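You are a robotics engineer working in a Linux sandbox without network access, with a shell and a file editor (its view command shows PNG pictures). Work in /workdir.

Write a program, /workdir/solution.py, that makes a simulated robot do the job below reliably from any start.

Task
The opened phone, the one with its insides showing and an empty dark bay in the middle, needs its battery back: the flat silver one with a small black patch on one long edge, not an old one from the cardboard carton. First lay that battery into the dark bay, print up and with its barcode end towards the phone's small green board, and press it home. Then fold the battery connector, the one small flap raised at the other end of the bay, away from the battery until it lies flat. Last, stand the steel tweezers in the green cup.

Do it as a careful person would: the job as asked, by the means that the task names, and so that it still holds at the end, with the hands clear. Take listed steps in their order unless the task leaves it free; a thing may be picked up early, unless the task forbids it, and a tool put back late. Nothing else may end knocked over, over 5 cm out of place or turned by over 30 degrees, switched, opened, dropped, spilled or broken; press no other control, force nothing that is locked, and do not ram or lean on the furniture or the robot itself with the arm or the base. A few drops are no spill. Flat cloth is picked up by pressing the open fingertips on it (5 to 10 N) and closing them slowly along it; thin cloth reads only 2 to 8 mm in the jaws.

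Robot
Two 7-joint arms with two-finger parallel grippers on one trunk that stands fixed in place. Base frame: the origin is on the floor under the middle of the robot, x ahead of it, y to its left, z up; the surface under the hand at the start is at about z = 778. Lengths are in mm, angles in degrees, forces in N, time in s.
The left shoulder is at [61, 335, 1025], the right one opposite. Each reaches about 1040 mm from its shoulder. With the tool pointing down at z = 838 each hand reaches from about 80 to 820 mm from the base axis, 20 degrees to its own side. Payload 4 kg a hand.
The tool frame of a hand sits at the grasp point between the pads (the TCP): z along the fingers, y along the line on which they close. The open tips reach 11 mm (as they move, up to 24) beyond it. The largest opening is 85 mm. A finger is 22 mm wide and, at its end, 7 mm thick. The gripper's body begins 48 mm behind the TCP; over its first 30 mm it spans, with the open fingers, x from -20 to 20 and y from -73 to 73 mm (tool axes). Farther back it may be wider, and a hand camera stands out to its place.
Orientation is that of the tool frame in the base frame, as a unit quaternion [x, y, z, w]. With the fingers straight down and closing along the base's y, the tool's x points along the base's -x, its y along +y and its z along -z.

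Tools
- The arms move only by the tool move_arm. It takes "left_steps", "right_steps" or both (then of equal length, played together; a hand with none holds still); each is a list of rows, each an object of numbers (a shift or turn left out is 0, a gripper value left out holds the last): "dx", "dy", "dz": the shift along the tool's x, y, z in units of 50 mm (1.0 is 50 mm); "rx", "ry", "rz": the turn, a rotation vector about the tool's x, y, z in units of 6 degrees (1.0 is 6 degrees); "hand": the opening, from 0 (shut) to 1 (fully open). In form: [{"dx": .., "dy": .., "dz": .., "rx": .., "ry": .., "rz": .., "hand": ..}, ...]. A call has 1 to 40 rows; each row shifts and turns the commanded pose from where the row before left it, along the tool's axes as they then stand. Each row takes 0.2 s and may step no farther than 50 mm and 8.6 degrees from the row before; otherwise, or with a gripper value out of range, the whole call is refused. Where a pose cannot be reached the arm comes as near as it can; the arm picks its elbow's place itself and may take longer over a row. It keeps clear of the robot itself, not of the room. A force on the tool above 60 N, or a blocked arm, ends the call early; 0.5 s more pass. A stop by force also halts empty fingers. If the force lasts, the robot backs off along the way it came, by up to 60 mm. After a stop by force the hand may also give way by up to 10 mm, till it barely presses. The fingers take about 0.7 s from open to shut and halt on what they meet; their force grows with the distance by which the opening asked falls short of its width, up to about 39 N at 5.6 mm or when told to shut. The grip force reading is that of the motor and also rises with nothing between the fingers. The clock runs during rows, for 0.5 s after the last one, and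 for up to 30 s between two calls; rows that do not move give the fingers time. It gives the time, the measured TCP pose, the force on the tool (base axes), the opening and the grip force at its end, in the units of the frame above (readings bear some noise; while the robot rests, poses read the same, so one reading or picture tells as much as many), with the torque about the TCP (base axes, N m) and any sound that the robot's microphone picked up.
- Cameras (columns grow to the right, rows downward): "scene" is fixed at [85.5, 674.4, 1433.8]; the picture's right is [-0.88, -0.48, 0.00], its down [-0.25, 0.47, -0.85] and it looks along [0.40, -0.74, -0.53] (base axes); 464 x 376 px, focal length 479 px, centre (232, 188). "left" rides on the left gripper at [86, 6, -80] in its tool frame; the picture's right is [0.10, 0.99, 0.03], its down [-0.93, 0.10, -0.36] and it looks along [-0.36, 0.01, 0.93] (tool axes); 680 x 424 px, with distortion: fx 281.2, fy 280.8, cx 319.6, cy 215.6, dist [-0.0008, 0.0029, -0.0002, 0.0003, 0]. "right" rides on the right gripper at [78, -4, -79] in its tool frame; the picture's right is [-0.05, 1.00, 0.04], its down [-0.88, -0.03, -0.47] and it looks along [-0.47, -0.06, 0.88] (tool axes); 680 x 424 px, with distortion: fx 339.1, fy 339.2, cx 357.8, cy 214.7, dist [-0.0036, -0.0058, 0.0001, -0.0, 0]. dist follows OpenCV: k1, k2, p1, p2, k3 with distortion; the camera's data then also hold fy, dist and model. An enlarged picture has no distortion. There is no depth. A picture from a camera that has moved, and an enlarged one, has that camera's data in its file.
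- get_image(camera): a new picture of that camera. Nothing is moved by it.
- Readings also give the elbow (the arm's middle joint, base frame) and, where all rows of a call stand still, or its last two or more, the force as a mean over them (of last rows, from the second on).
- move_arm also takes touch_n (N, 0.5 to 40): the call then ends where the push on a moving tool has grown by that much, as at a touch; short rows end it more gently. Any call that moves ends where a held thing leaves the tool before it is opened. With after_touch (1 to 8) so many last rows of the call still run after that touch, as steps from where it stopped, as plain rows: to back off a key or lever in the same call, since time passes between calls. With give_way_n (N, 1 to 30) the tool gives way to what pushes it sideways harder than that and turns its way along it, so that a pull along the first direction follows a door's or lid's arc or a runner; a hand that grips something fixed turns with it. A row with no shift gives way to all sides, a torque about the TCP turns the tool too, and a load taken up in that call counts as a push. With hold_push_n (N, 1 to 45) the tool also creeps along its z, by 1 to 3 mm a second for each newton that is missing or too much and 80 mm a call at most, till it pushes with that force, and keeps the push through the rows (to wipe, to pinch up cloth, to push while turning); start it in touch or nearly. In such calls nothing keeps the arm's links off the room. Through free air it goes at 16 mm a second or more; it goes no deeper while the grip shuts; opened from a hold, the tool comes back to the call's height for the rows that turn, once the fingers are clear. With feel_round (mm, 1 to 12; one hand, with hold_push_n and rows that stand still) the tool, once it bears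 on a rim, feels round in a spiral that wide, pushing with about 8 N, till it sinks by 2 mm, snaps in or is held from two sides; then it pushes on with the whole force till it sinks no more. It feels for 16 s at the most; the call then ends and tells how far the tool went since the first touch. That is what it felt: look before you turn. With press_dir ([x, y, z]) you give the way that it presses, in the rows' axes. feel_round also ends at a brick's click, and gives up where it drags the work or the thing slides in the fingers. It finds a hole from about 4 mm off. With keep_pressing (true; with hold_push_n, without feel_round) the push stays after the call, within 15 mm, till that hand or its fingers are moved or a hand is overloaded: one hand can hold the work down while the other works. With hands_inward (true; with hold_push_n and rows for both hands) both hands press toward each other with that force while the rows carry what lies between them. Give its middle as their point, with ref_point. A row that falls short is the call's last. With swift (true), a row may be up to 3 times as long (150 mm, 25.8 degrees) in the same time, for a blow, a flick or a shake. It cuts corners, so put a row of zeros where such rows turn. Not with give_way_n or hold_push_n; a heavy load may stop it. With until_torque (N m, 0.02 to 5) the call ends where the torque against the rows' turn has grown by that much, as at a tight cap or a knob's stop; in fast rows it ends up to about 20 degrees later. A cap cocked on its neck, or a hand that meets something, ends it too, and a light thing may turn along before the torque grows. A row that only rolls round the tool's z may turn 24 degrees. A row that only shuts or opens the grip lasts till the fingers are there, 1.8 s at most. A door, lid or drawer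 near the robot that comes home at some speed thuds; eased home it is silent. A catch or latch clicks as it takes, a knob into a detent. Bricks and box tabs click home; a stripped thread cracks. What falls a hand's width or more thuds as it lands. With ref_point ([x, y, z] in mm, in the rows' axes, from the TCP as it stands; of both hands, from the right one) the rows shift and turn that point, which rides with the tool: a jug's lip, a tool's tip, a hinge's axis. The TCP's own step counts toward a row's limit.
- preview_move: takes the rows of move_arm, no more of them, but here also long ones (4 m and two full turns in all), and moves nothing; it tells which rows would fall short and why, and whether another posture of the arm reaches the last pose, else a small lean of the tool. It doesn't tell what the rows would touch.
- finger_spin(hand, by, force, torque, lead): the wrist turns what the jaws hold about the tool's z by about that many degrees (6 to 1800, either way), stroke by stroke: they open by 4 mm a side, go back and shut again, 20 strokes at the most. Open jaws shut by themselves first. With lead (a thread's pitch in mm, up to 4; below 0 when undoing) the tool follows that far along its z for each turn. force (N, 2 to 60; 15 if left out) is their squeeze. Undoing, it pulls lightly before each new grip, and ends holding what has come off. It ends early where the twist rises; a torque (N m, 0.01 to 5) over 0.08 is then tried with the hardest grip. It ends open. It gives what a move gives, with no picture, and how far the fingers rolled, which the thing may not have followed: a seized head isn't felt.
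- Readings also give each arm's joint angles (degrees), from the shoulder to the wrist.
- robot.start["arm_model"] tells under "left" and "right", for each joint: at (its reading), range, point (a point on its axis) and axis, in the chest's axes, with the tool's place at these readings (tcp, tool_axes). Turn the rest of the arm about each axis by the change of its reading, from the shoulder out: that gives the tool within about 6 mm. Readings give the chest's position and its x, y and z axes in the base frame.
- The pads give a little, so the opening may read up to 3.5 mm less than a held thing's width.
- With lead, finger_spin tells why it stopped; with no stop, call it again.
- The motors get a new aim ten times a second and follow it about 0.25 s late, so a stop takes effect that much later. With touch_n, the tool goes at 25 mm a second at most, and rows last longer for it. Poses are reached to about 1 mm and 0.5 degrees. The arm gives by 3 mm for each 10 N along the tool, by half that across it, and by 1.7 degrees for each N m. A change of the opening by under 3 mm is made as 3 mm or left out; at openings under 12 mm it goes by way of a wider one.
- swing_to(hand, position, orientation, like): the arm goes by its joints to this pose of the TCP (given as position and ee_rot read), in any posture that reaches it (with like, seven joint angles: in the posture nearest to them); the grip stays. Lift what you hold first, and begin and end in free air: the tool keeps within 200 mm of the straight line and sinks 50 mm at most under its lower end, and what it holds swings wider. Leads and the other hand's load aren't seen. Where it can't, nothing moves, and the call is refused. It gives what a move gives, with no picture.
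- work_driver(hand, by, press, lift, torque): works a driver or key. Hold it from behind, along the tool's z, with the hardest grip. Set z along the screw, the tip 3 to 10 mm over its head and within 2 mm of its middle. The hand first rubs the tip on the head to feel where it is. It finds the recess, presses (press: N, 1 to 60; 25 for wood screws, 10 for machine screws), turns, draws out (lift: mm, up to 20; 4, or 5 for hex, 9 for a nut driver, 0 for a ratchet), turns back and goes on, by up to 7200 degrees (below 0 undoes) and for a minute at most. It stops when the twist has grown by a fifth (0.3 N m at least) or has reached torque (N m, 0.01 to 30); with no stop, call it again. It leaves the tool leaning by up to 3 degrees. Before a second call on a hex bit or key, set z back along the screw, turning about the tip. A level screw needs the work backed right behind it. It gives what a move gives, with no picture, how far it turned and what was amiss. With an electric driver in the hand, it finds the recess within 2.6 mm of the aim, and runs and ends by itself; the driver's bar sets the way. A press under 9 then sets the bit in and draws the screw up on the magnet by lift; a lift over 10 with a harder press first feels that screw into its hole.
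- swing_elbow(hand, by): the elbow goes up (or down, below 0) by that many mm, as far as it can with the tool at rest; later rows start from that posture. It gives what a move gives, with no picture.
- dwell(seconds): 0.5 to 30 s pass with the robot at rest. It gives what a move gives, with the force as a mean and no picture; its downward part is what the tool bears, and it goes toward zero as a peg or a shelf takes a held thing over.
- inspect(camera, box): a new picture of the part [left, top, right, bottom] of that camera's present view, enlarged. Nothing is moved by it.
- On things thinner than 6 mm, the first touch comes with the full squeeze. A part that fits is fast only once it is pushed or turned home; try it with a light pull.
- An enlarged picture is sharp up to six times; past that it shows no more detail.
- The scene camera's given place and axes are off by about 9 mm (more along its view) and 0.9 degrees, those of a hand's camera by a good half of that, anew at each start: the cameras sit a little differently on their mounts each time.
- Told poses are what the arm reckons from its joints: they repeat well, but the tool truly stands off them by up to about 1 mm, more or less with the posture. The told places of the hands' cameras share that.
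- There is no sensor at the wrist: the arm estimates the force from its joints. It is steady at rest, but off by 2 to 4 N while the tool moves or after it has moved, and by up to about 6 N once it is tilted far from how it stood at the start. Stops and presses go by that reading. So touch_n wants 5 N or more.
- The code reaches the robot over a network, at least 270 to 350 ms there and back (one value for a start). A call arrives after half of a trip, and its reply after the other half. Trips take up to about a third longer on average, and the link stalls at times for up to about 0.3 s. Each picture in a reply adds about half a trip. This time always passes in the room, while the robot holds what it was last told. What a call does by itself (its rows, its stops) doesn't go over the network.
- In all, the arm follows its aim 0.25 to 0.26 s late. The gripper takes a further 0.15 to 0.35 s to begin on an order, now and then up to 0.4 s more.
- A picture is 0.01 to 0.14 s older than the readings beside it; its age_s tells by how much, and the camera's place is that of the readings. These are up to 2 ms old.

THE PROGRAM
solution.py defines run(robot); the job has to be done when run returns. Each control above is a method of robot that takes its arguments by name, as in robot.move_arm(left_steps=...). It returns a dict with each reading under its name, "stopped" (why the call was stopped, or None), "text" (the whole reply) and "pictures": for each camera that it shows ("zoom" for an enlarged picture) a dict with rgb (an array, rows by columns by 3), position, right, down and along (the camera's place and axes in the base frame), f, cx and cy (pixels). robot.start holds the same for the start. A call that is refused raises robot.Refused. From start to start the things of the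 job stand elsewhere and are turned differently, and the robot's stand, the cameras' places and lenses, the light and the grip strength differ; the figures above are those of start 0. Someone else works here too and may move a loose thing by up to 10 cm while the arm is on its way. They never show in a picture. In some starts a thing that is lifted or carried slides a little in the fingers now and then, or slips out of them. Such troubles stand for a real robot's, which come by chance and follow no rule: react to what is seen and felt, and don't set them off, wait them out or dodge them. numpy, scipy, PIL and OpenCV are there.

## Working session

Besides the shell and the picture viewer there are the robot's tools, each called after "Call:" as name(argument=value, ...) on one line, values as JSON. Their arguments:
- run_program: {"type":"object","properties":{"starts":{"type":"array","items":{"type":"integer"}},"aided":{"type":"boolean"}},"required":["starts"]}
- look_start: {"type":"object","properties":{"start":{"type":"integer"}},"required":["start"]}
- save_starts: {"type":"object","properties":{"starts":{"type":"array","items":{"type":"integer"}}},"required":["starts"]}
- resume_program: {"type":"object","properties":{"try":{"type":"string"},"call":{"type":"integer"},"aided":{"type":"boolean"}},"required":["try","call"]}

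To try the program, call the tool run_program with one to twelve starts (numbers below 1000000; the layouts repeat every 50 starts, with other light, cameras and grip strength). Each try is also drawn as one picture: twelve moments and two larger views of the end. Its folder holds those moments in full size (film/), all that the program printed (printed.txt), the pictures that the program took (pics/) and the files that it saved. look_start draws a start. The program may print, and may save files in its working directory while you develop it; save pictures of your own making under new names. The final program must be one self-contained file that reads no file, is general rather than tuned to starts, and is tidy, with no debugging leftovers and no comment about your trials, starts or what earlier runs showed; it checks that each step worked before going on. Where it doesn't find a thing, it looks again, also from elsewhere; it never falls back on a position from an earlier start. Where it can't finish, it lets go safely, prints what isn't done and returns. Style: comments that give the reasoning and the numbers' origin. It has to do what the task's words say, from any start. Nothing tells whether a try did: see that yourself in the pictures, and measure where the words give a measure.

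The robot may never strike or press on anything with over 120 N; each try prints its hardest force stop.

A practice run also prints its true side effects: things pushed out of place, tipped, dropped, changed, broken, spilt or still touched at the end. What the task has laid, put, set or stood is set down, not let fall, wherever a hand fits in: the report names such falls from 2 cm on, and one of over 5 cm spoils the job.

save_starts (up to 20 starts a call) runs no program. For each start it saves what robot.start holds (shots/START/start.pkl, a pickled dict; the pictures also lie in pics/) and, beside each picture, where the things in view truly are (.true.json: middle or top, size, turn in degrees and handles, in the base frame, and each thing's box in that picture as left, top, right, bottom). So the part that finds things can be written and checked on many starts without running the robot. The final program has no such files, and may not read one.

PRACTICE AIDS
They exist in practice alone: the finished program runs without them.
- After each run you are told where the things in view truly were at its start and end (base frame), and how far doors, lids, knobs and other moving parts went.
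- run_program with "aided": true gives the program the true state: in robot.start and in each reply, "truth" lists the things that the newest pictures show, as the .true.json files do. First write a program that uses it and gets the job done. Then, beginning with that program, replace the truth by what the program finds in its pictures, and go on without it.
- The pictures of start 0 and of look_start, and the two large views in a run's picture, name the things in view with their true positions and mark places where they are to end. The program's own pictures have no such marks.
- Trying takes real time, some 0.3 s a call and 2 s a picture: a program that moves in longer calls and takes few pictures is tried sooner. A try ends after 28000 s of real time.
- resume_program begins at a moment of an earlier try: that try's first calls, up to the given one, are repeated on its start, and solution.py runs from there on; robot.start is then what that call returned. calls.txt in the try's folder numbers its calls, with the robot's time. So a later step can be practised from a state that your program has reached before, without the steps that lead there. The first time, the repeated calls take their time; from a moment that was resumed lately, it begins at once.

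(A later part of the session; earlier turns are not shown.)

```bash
    def __init__(self, robot, side):
        self.robot, self.side = robot, side
        self.mid_heading = 65.0 if side == "right" else -15.0  # the wrist can go half a turn either way from here
        self.mount_error = np.zeros(6)
        self.lens = self.mount = None
        self.heard = ""
        self.read(robot.dwell(seconds=0.5))
        self.aim = self.pose

    def read(self, reply):
        axes = Rotation.from_quat(reply[self.side + "_ee_rot"]).as_matrix()
        self.pose = Frame(reply[self.side + "_position"], axes)
        self.gap = reply[self.side + "_finger_gap"]
        self.stopped = reply["stopped"]
        self.holds = self.gap > 1.0 and reply[self.side + "_finger_force"] > 6  # empty shut jaws read a force too
        self.heard += "".join(line for line in reply["text"].splitlines() if line.startswith("heard"))

    def lean_and_heading(self, frame):
        """An orientation as the rotation vector that leans the fingers from straight down, and a heading."""
        along = frame.axes[:, 2]
        axis = np.cross(-UP, along)
        lean = axis / max(length(axis), 1e-9) * np.degrees(np.arctan2(length(axis), -along[2]))
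        return np.append(lean, wrap(bearing(turn(-lean) @ frame.axes[:, 0]), self.mid_heading))

    def path(self, origin, goal, pace):
        """Poses at most pace mm and 7 degrees apart (a row may turn 8.6), turning the way the wrist has room for."""
        a, b = self.lean_and_heading(origin), self.lean_and_heading(goal)
        if abs(wrap(b[3] - a[3])) < 20:  # a small correction is not worth a whole turn the other way
            b[3] = wrap(b[3], a[3])
        turning = length(b[:3] - a[:3]) + abs(b[3] - a[3])
        count = int(max(1, np.ceil(length(goal.place - origin.place) / pace), np.ceil(turning / 7.0)))
        frames = []
        for part in np.arange(1, count + 1) / count:
            now = a + part * (b - a)
            frames.append(Frame(origin.place + part * (goal.place - origin.place),
                                turn(now[:3]) @ turn(UP * now[3]) @ FINGERS_DOWN))
        return frames

    def rows(self, frames):
        rows = []
        for before, after in zip([self.aim] + frames, frames):
            values = before.step_to(after) / np.repeat([50.0, 6.0], 3)  # the units of move_arm
            rows.append(dict(zip(("dx", "dy", "dz", "rx", "ry", "rz"), map(float, values))))
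        return rows

    def send(self, rows, **options):
        self.read(self.robot.move_arm(**{self.side + "_steps": rows}, **options))

    def move(self, *goals, pace=40.0, gap=None, **options):
        """Go through the goals in straight lines, at pace mm a row. Tells whether the last one was reached."""
        frames = []
        for goal in goals:
            frames += self.path(frames[-1] if frames else self.aim, goal, pace)
        frames.append(frames[-1])  # a row at rest, since the arm lags and a picture is older than its pose
        for first in range(0, len(frames), 40):
            part = frames[first:first + 40]
            rows = self.rows(part)
            if gap is not None:
                rows[0]["hand"] = gap / MAX_GAP
            origin = self.aim.place
            self.send(rows, **options)
            self.aim = part[-1]
            if self.stopped and "touch_n" in options and len(goals) == 1:  # after a touch the aim stays on the line
                way = (self.aim.place - origin) / max(length(self.aim.place - origin), 1e-9)
                self.aim = Frame(origin + way * ((self.pose.place - origin) @ way), self.aim.axes)
                return False
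            if self.stopped or length(self.pose.place - self.aim.place) > 4:
                self.aim = self.pose
                return False
            # Rows are relative, so the aim is only reckoned; drawing it towards the reading keeps it from drifting.
            self.aim = self.aim.nudged(0.3 * self.aim.step_to(self.pose))
        return True

    def settle(self, goal, within, tries=6):
        """A move ends up to 1 mm off; make damped corrections until the tool is within so many mm sideways."""
        for _ in range(tries):
            step = self.pose.step_to(goal)
            if all(abs(step) < [within, within, 0.8, 1.0, 1.0, 0.8 * within]):
                break
            if not self.move(self.aim.nudged(0.7 * step), pace=3.0):
                break

    def grip(self, gap):
        self.send([{"hand": gap / MAX_GAP}, {"dz": 0.0}])

    def touch(self, distance, force=6.0, pace=1.5):
        """Advance along the fingers and tell whether they met something. 6 N is just over the reading's error."""
        return not self.move(self.aim * Frame([0, 0, distance]), pace=pace, touch_n=force)

    def look(self, points=None):
        """The hand camera's whole picture, or one enlarged round some points, by six times at most."""
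        if points is None or self.lens is None:
            self.lens = View(self.robot.get_image(camera=self.side)["pictures"][self.side], self.mount_error)
            self.mount = self.pose.inverse() * self.lens.told
            if points is None:
                return self.lens
        size = np.array(self.lens.rgb.shape[1::-1])
        pixels = self.lens.pixels(points, (self.pose * self.mount).nudged(self.mount_error)).clip(0, size)
        half = size / 2 * np.clip(max(np.ptp(pixels, axis=0) / size), 1 / 6, 1)
        middle = np.clip((pixels.min(0) + pixels.max(0)) / 2, half, size - half)
        box = [int(round(v)) for v in (*(middle - half), *(middle + half))]
        return View(self.robot.inspect(camera=self.side, box=box)["pictures"]["zoom"], self.mount_error)
E
cat > p2.py <<'E'


# ----------------------------------------------------------------------------------------------------------- the job

class Job:
    """The steps of the job. Each takes the number of the attempt, checks its own result, and may raise Setback."""

    def __init__(self, robot):
        self.robot = robot
        self.hand = Hand(robot, "right")
        self.phone = None
        self.rim_z = BENCH_Z + MAT_THICK + RIM_HEIGHT  # until it has been felt
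        self.battery_home = None                       # where the battery lay: a free place to put it back
        self.taken_at = None                           # while a thing is held, the tool pose that sets it down again
        self.lost_at = None                            # where a thing last left the fingers by mishap

    @property
    def mat_z(self):
        return self.rim_z - RIM_HEIGHT

    @property
    def bench_z(self):
        return self.mat_z - MAT_THICK

    def risen(self, height):
        """The present aim, raised to at least that height over the mat."""
        aim = self.hand.aim
        return aim.moved(UP * max(0.0, self.mat_z + height - aim.place[2]))

    def go(self, *goals, **options):
        """A move that has to arrive. One that fell short without meeting anything is given a second go."""
        hand = self.hand
        if not hand.move(*goals, **options) and (hand.stopped or not hand.move(goals[-1], **options)):
            raise Setback("a move was cut short: " + (hand.stopped or "out of reach"))

    def surveys(self):
        """Pictures of the bench from one place after another, each with the middle and reach of the area to search.

        From 250 mm up, one picture covers most of what the hand can reach, and the hand clears all that stands there.
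        """
        posts = [(x, y, heading, np.array([x, y, self.mat_z]), 260) for x, y, heading in
                 ((440, 30, 180), (430, 30, 90), (560, -80, 180), (420, 130, 180), (400, -60, 0))]
        if self.lost_at is not None:
            x, y, _ = self.lost_at
            posts[:0] = [(min(x - back, 700), y, heading, self.lost_at, 130) for back, heading in ((40, 180), (0, 120))]
        for x, y, heading, middle, reach in posts:
            self.go(self.risen(170), pointing_down([x, y, self.mat_z + 250], heading))
            self.hand.grip(MAX_GAP)  # open fingers hide the least
            yield self.hand.look(middle + corners(reach, reach)), middle, reach

    def let_go(self):
        """After a setback: set down whatever is still held where it came from, and lift the hand clear."""
        hand = self.hand
        if self.taken_at is not None:
            if hand.holds:
                above = self.taken_at.moved(UP * max(hand.aim.place[2] - self.taken_at.place[2], 18))
                if hand.move(Frame([*hand.aim.place[:2], above.place[2]], hand.aim.axes), above, pace=20):
                    hand.move(self.taken_at, pace=4, touch_n=6)
            self.taken_at, self.lost_at = None, np.array([*hand.pose.place[:2], self.mat_z])
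            hand.grip(min(hand.gap + 8, MAX_GAP))
        hand.move(self.risen(80), pace=15)

    # ---- the phone

    def search_phone(self):
        """Find the phone by its colours alone, as glare upsets its lightness, and make sure of it by its bosses."""
        for view, middle, reach in self.surveys():
            for _, guess in match_sketch(view, PHONE_SKETCH, middle + UP * RIM_HEIGHT, reach + 20, lightness=0.0):
                close = self.hand.look(guess(corners(68, 58)))
                phone = fit_phone(close, guess, find_bosses(close, guess, doubt=25), least=11)
                if phone is not None:
                    self.phone = phone if green_end_ahead(close, phone) else Frame.level(phone.place, phone.yaw + 180)
                    return
        raise Setback("the opened phone was not found")

    def calibrate(self, attempt):
        """Find the phone, the error of the camera's mount, and the height of the work."""
        hand = self.hand
        hand.mount_error = np.zeros(6)
        self.search_phone()

        # The mount's error turns with the hand while the phone stays, so views from three sides tell them apart.
        # The hand steps aside towards the middle of the bench, so that its fingers leave the bosses in sight.
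        sights = []
        inward = -np.sign(self.phone.place[1])
        for aside, height, heading in ((70, 150, 180), (0, 85, 180), (45, 85, 90), (0, 85, 0), (0, 55, 90)):
            x, y, _ = self.phone.place
            self.go(pointing_down([x, y + aside * inward, self.rim_z + height], heading + 10 * attempt))
            view = hand.look(self.phone(corners(75, 72)))
            bosses, pixels = find_bosses(view, self.phone, doubt=26)
            if len(bosses) >= 11:  # ten would also fit the pattern shifted by one pitch
                sights.append((view, bosses, pixels))
                hand.mount_error, self.phone = fit_mount(sights, self.phone)
        if len(sights) < 4:
            raise Setback("the phone was not seen from enough sides")

        # Pictures cannot tell a camera that sits too high from a phone that lies too low. So feel for the height:
        # opened as wide as the rows of bosses are apart, the fingertips land on both sides of the rim.
        above = pointing_down([*self.phone.place[:2], self.rim_z + tip_reach(66) + 19], self.phone.yaw + 180)
        self.go(above, gap=66)
        self.check_phone()
        if not hand.touch(38):
            raise Setback("the phone's rim was not felt")
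        self.check_phone()
        self.rim_z = hand.pose.place[2] - tip_reach(hand.gap)
        error = self.rim_z - self.phone.place[2]
        hand.mount_error[:3] -= error * hand.mount.axes[2]
        self.phone = self.phone.moved(UP * error)

    def check_phone(self):
        """Measure the phone again from where the hand is. A doubt under half the bosses' pitch rules out mix-ups."""
        view = self.hand.look(self.phone(corners(52, 42)))
        phone = fit_phone(view, self.phone, find_bosses(view, self.phone, doubt=6.5), least=5)
        if phone is None or length(phone.place - self.phone.place) > 5:
            raise Setback("the phone is no longer where it was")
        self.phone = phone
        return view

    def over_phone(self):
        """A clear view of the bay with the hand empty; the phone is sought again if it has been moved."""
        for searched in (False, True):
            self.go(self.risen(65), self.phone * pointing_down([0, 36, 60], 270))
            self.hand.grip(MAX_GAP)
            try:
                return self.check_phone()
            except Setback:
                if searched:
                    raise
            self.search_phone()
            self.phone.place[2] = self.rim_z

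    # ---- the battery

    def locate_battery(self):
        for view, middle, reach in self.surveys():
            for _, guess in match_sketch(view, BATTERY_SKETCH, middle + UP * RIM_HEIGHT, reach, lightness=1.0):
                battery = fit_battery(self.hand.look(guess(corners(52, 44))), guess)
                if battery is not None:
                    return battery
        raise Setback("the new battery was not found")

    def see_battery(self, guess):
        battery = fit_battery(self.hand.look(guess(corners(46, 39))), guess)
        if battery is None:
            raise Setback("the battery is no longer where it was")
        return battery

    def seat_misses(self, battery):
        """How far each corner of the battery is from its place in the bay, in the phone's axes."""
        return self.phone.local(battery(corners(*BATTERY_HALF))) - corners(*BATTERY_HALF) - SEAT

    def feel_battery(self):
        if abs(self.hand.gap - BATTERY_GAP) > 2.0 or not self.hand.holds:
            raise Setback("the battery is not in the fingers")

    def pick_battery(self, battery, along):
        """Take the battery by its long edges, along mm from its middle. Gives its pose in the tool's frame."""
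        hand = self.hand
        opening = BATTERY_GAP + 6.1
        for height in (45, 9):
            self.go(battery * pointing_down([along, 0, tip_reach(opening) + height], 180), gap=opening)
            battery = self.see_battery(battery)
        above = battery * pointing_down([along, 0, tip_reach(opening) + 2], 180)
        self.go(above, pace=5)
        hand.settle(above, within=0.7)

        # The pads hold only if they reach well below the middle of the thin edge. So go down till the tips touch,
        # and come up just enough for them to slide, and not to stand out under the battery.
        hand.touch(14)
        depth = tip_reach(hand.gap) - battery.local(hand.pose.place)[2]
        if depth < 2.5:
            raise Setback("the fingers do not get down beside the battery")
        self.go(hand.aim * Frame([0, 0, -0.6 - max(0.0, depth - BATTERY_THICK - 0.5)]), pace=3)
        self.taken_at = self.battery_home * battery.inverse() * hand.aim
        hand.grip(BATTERY_GAP - 3.0)  # about 20 N, the gentlest grip that the jaws have
        self.feel_battery()
        held = hand.pose.inverse() * battery
        held.place[1] = 0.0  # the jaws have centred it

        # Carried 18 mm over the mat, it clears the phone and has hardly any way to fall.
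        self.go(hand.aim.moved(UP * max(self.mat_z + BATTERY_THICK + 18 - battery.place[2], 10.0)), pace=6)
        return held

    def place_battery(self, held):
        """Line the battery up just over the rim and let it in: the fingers do not fit into the bay beside it."""
        hand = self.hand

        def over_bay(ahead, clear):
            """The tool pose with the battery ahead of its seat, and both it and the fingertips clear of the rim."""
            tool = self.phone * Frame([SEAT[0] + ahead, 0, BATTERY_THICK + clear]) * held.inverse()
            lowest = tool(corners(9, 38) + UP * tip_reach(BATTERY_GAP))[:, 2].min() - self.phone.place[2]
            return tool.moved(UP * max(0.0, clear - lowest))

        turning = over_bay(18, 12)  # over the phone no tool stands in the way of its corners
        if abs(wrap(turning.yaw - hand.aim.yaw)) > 20:
            self.go(Frame(turning.place, hand.aim.axes), turning, pace=15)
        self.go(over_bay(46, 12), pace=15)  # from here the camera sees half of the bosses past the battery
        self.check_phone()
        self.feel_battery()
        held = hand.pose.inverse() * self.see_battery(hand.pose * held)

        # The raised connector may lean over the bay, so come down short of it and slide in under it.
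        self.go(over_bay(4, 9), over_bay(4, 2), pace=8)
        self.go(over_bay(0, 1.5), pace=2)

        # With both parts in one picture the camera's remaining error cancels. Aim for half of the bay's play.
        for correction in range(8):
            if correction:
                hand.settle(over_bay(0, 1.5), within=0.22, tries=10)
            self.feel_battery()
            view = hand.look(self.phone(corners(48, 41)))
            phone = fit_phone(view, self.phone, track_bosses(view, self.phone), least=4)
            battery = fit_battery(view, hand.pose * held)
            if phone is None or battery is None:
                raise Setback("the phone or the battery has shifted")
            self.phone, held = phone, hand.pose.inverse() * battery
            if abs(self.seat_misses(battery)[:, :2]).max() < 0.25 + 0.04 * correction:
                break
        hand.grip(BATTERY_GAP + 6.1)
        self.taken_at = None

    def push_battery(self, misses):
        """Slide a battery that has caught on the rim into the bay, with the side of the shut fingers."""
        # Push the side that overhangs most, preferring one that lies high, since that is where it rests on the rim.
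        places = corners(*BATTERY_HALF)
        sides = np.sign(places[:, :2])
        overhang = misses[:, :2] * sides
        raised = sides * (misses[:, 2] @ sides) / 4
        corner, axis = np.unravel_index((overhang + 2 * raised).argmax(), overhang.shape)
        outward = np.eye(3)[axis] * sides[corner, axis]

        # A battery that lies askew is pushed near the corner, except at the end where the connector stands.
        askew = np.ptp(misses[:, axis]) > 1.5
        spot = places[corner] * 0.7 if askew and outward[0] >= 0 else np.zeros(3)
        spot[axis] = places[corner, axis]

        # A finger is 7 mm thick; ending 5.8 mm from the seated edge makes up for the arm's give.
        home = SEAT + spot + outward * 5.8 + UP * (tip_reach(0) - 0.2)
        begin, end = (self.phone * pointing_down(home + outward * out, 180 if axis else 270)
                      for out in (overhang.max() + 5, 0))
        self.go(begin.moved(UP * 35), begin.moved(UP * 8), gap=0.0, pace=10)
        self.go(begin, pace=2, touch_n=6)
        self.hand.settle(begin, within=0.5)
        self.hand.move(self.hand.aim.moved(end.place - begin.place), pace=1.0, touch_n=6)
        self.go(self.risen(65))

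    def lay_battery(self, attempt):
        """Bring the battery into the bay from wherever it lies; if it is nearly there, sliding it is enough."""
        battery = self.locate_battery()
        self.battery_home = self.battery_home or battery
        if length(battery.place - self.phone(SEAT)) > 25 or abs(wrap(battery.yaw - self.phone.yaw)) > 8:
            if attempt and length(battery.place - self.phone.place) > 85:  # far enough off not to hide the bosses
                self.over_phone()
            self.place_battery(self.pick_battery(battery, along=(0, 0, 14, -14)[attempt % 4]))
        for _ in range(6):
            view = self.over_phone()
            _, guess = match_sketch(view, BATTERY_SKETCH, self.phone(SEAT), 75, lightness=1.0)[0]
            battery = fit_battery(view, guess)
            if battery is None:
                break
            misses = self.seat_misses(battery)
            if abs(misses).max() > 30:
                break
            if abs(misses).max() < 1.2:  # half the bay's depth: a corner that rests on the rim is twice that high
                self.lost_at = None
                return
            self.push_battery(misses)
        raise Setback("the battery does not lie in the bay")

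    def press(self, forces, sound):
        """Press with each force in turn until the sound is heard. Gives the shut fingertips' height over the rim."""
        for force in forces:
            self.hand.touch(8 + force, force)  # far enough for the arm's give of 0.3 to 0.5 mm a newton
            if sound in self.hand.heard:
                break
        return self.hand.pose.place[2] - tip_reach(0) - self.phone.place[2]

    def press_battery(self, attempt):
        """Press the middle of the battery no harder than it takes to snap home; push fits take 5 to 45 N."""
        if attempt:
            self.over_phone()
        above = self.phone * pointing_down(SEAT + UP * (tip_reach(0) + 5), 270)
        self.hand.grip(0.0)
        self.go(above.moved(UP * 15), above, pace=15)
        if abs(self.press((6, 6), "snap") - SEAT[2]) > 2:
            raise Setback("the battery was not felt in the bay")
        self.press((16, 24, 32, 40, 48), "snap")
        self.go(above.moved(UP * 10))
        battery = fit_battery(self.over_phone(), self.phone * Frame(SEAT))
        if battery is None or abs(self.seat_misses(battery)).max() > 1.2 or "snap" not in self.hand.heard:
            raise Setback("the battery has not snapped home")

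    # ---- the connector

    def fold_connector(self, attempt):
        """Sweep the shut fingers from over the battery across the connector, then press its head into the socket."""
        hand = self.hand
        if attempt:
            self.over_phone()

        # The tips pass 2 mm over the battery, from well short of the hinge to over the head's place.
        begin, end = (self.phone * pointing_down([x, FLAP_Y, tip_reach(0) + SEAT[2] + 2], 270) for x in (-27, -50))
        self.go(begin.moved(UP * 12), gap=0.0, pace=8)
        self.go(begin, pace=4)
        hand.settle(begin, within=0.6)
        self.go(hand.aim.moved(end.place - begin.place), pace=2)
        hand.settle(end, within=0.6)
        height = self.press((6, 10, 14, 18 + 8 * attempt), "click")  # gently, since the main board bears it
        self.go(end.moved(UP * 15))
        if not flap_is_flat(self.over_phone(), self.phone) or height > 1.5 or "click" not in hand.heard:
            raise Setback("the connector has not clicked flat")

    # ---- the tweezers

    def look_out(self, place, towards):
        """Lean the hand 20 degrees towards a bearing, so that the far bench shows between the open fingers."""
        self.go(self.risen(170), Frame(place, turn(UP * towards) @ turn([0, -20, 0]) @ pointing_down(UP, 180).axes))

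    def locate_cup(self):
        for y, towards in ((-70, 0), (-200, -15), (50, 15)):
            self.look_out([600, y, self.mat_z + 270], towards)
            self.hand.grip(MAX_GAP)
            cup = find_cup(self.hand.look(), self.bench_z)
            if cup is not None:
                return cup
        raise Setback("the green cup was not found")

    def cup_from_afar(self):
        """The cup in the fixed camera: about 10 mm off, but good for telling how far it has been moved."""
        picture = self.robot.get_image(camera="scene")["pictures"]["scene"]
        return find_cup(View(picture, np.zeros(6)), self.bench_z)

    def see_tweezers(self, guess, flat):
        """The tweezers near a guess, or None. A flat outline is less telling than the V, so more of it must show."""
        view = self.hand.look(guess(corners(85, 20) + [TWEEZERS_LONG / 2, 0, 5]))
        score, tweezers = match_tweezers(view, guess, flat, (15, 8), np.arange(-5, 5.1, 0.25), (1.5, 0.2))[0]
        return tweezers if score > (0.7 if flat else 0.62) else None

    def locate_tweezers(self):
        for view, middle, reach in self.surveys():
            for flat in (False, True):
                for _, guess in match_tweezers(view, Frame(middle), flat, (reach, reach), range(360), (4, 0.5)):
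                    tweezers = self.see_tweezers(guess, flat)
                    if tweezers is not None:
                        return tweezers, flat
        raise Setback("the tweezers were not found")

    def feel_tweezers(self):
        if not self.hand.holds or self.hand.gap > 12:  # they are 3 mm thick when pinched, and 10 mm wide
            raise Setback("the tweezers are not in the fingers")

    def pick_tweezers(self, tweezers, flat, along):
        """Take the tweezers along mm from the joined end (below 0: from the tips).

        Gives their far end in the tool's frame; it points away from the camera.
        """
        hand = self.hand
        self.go(tweezers * pointing_down([70, 0, 170], 180), tweezers * pointing_down([70, 0, 110], 180), gap=40.0)
        for ahead, height in ((70, 105), (35, 55)):
            self.go(tweezers * pointing_down([ahead, 0, height], 180), pace=5, touch_n=10)
            tweezers = self.see_tweezers(tweezers, flat)
            if tweezers is None:
                raise Setback("the tweezers are no longer where they were")

        # Other tools lie close by: open just 3 mm a side wider than the tweezers, and keep 1 mm to the phone's side.
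        opening = 17.0 if flat or along < 0 else 12.0
        if along < 0:
            tweezers, along = tweezers * Frame.level([TWEEZERS_LONG, 0, 0], 180), -along
            self.go(self.risen(110), tweezers * pointing_down([along, 0, 110], 180))
        aside = np.sign(tweezers.local(self.phone.place)[1])
        above = tweezers * pointing_down([along, aside, tip_reach(opening) + 19], 180)
        self.go(above, gap=opening, pace=4, touch_n=10)
        hand.settle(above, within=0.8)
        hand.touch(32, pace=2.5)
        hand.touch(14)  # brushing a neighbour may have ended the first touch short of the mat
        self.go(hand.aim.moved(UP * 1.0))
        self.taken_at = hand.aim
        hand.grip(0.0)
        self.feel_tweezers()
        tips = hand.pose.local(tweezers([TWEEZERS_LONG, 0, 0])) * [1, 0, 0] + UP * (tip_reach(0) - 1)
        self.go(self.risen(110), pace=15)
        return tips

    def holding_over(self, cup, tips, offset):
        """The tool pose with the tips at an offset from the cup's foot, whose x points away from the shoulder.

        The fingers lean forward until the tweezers hang nearly upright. 72 degrees keeps the wrist well over the
        bench; near the end of the arm's reach they have to lean further.
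        """
        site = Frame.level(cup, bearing(cup - SHOULDER))
        lean = np.interp(length((cup - SHOULDER)[:2]), (990, 1040), (72, 88))
        axes = site.axes @ turn([0, -lean, 0]) @ FINGERS_DOWN
        return Frame(site(offset) - axes @ tips, axes)

    def carry_to_cup(self, cup, tips):
        """Bring the tips over the cup's mouth, following the cup if it is moved meanwhile. Gives its place."""
        hand = self.hand
        site = Frame.level(cup, bearing(cup - SHOULDER))
        middle = np.array([hand.aim.place[0] + 110, hand.aim.place[1] + 60, self.mat_z + 120])
        self.go(Frame(middle, hand.aim.axes), pointing_down(middle, site.yaw + 40), pace=20)  # turn over the mat

        # Shut fingers hide what is straight ahead, so the hand looks at the cup sideways.
        for swing in (40, -40):
            self.go(site * Frame([-140, 0, 170], turn(UP * swing) @ turn([0, -62, 0]) @ FINGERS_DOWN), pace=20)
            self.feel_tweezers()
            cup = find_cup(hand.look(), self.bench_z)
            if cup is not None:
                break
        else:
            raise Setback("the cup is no longer in sight")

        # The tips enter 13 mm short of the middle, which leaves room for tweezers that have sagged in the fingers.
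        before = self.cup_from_afar()
        for _ in range(4):
            self.go(self.holding_over(cup, tips, [-13, 0, CUP_HEIGHT + 25]), pace=20)
            now = self.cup_from_afar()
            if before is None or now is None or length(now - before) < 6:
                break
            cup, before = cup + now - before, now
        return cup

    def put_in_cup(self, cup, tips):
        """Lower the tweezers until they stand on the cup's bottom, let go, and draw the fingers back."""
        hand = self.hand
        for _ in range(3):  # so light a touch may be a mere swing of the force reading, so go on after a high one
            self.feel_tweezers()
            if hand.pose(tips)[2] > cup[2] + 15:
                hand.move(self.holding_over(cup, tips, [-11, 0, -12]), pace=5, touch_n=5)
        if hand.pose(tips)[2] > cup[2] + 30:
            self.go(self.holding_over(cup, tips, [-13, 0, CUP_HEIGHT + 40]))
            raise Setback("the tweezers do not go down into the cup")
        hand.grip(45.0)
        self.taken_at = None
        self.go(hand.aim * Frame([15, 0, -70]), pace=15)

    def tweezers_stand(self, cup):
        """Whether the cup is upright with the tweezers in it, seen with no finger in the way."""
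        self.look_out(self.hand.aim.place, bearing(cup - self.hand.aim.place))
        view = self.hand.look(cup_outline(cup - UP * 20, 1.6))
        cup = find_cup(view, self.bench_z)
        return cup is not None and not cup_is_empty(view, cup)

    def stand_tweezers(self, attempt):
        cup = self.locate_cup()
        if attempt and self.tweezers_stand(cup):
            return
        # 36 mm from the end is as near their balance point as leaves the fingers over the cup's rim.
        # The other grips are for when something is in the way there.
        tips = self.pick_tweezers(*self.locate_tweezers(), along=(36, 36, 36, -38, 24)[attempt % 5])
        self.put_in_cup(self.carry_to_cup(cup, tips), tips)
        if not self.tweezers_stand(self.locate_cup()):
            raise Setback("the tweezers are not in the cup")


def park_left_arm(robot):
    """Move the idle arm up and out to its own side, which leaves the whole mat to the right one."""
    hand = Hand(robot, "left")
    hand.move(Frame([*hand.aim.place[:2], max(hand.aim.place[2], 1080)], hand.aim.axes),
              pointing_down([380, 450, 1150], 210))


def run(robot):
    park_left_arm(robot)
    job = Job(robot)
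    # The steps that carry something get the most attempts, since each slip costs one.
    steps = [("find the phone", job.calibrate, 4),
             ("lay the battery into the bay", job.lay_battery, 24),
             ("press the battery home", job.press_battery, 3),
             ("fold the connector flat", job.fold_connector, 3),
             ("stand the tweezers in the cup", job.stand_tweezers, 8)]
    for index, (_, step, attempts) in enumerate(steps):
        for attempt in range(attempts):
            try:
                step(attempt)
                break
            except (Setback, robot.Refused) as setback:
                reason = str(setback)
                job.let_go()
        else:
            job.hand.move(job.risen(200))
            print(f"Not done: {'; '.join(name for name, _, _ in steps[index:])} ({reason}).")
            return
E
python3 - <<'E'
s=open('debug.py').read()
s=s.replace("Frame.__repr__ =","Frame.tilt = property(lambda s: np.degrees(np.arccos(min(1.0, abs(s.axes[2, 2])))))\nFrame.__repr__ =")
s=s.replace("'put_in_cup',","'carry_to_cup', 'put_in_cup',")
open('debug.py','w').write(s)
E
cd ..; bash mk.sh; cat dev/p1.py dev/p3.py dev/p2.py > /tmp/final.py; awk 'length>120{print FILENAME": "FNR": "length}' /tmp/final.py; python3 -m pyflakes /tmp/final.py 2>&1 | head; wc -l /tmp/final.py
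cat > final.sh <<'E'
cd /workdir; cat dev/p1.py dev/p3.py dev/p2.py > solution.py; python3 -m py_compile solution.py
E
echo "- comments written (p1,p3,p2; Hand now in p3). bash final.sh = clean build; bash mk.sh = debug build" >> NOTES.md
```

```text
python3.13: No module named pyflakes
1062 /tmp/final.py
```

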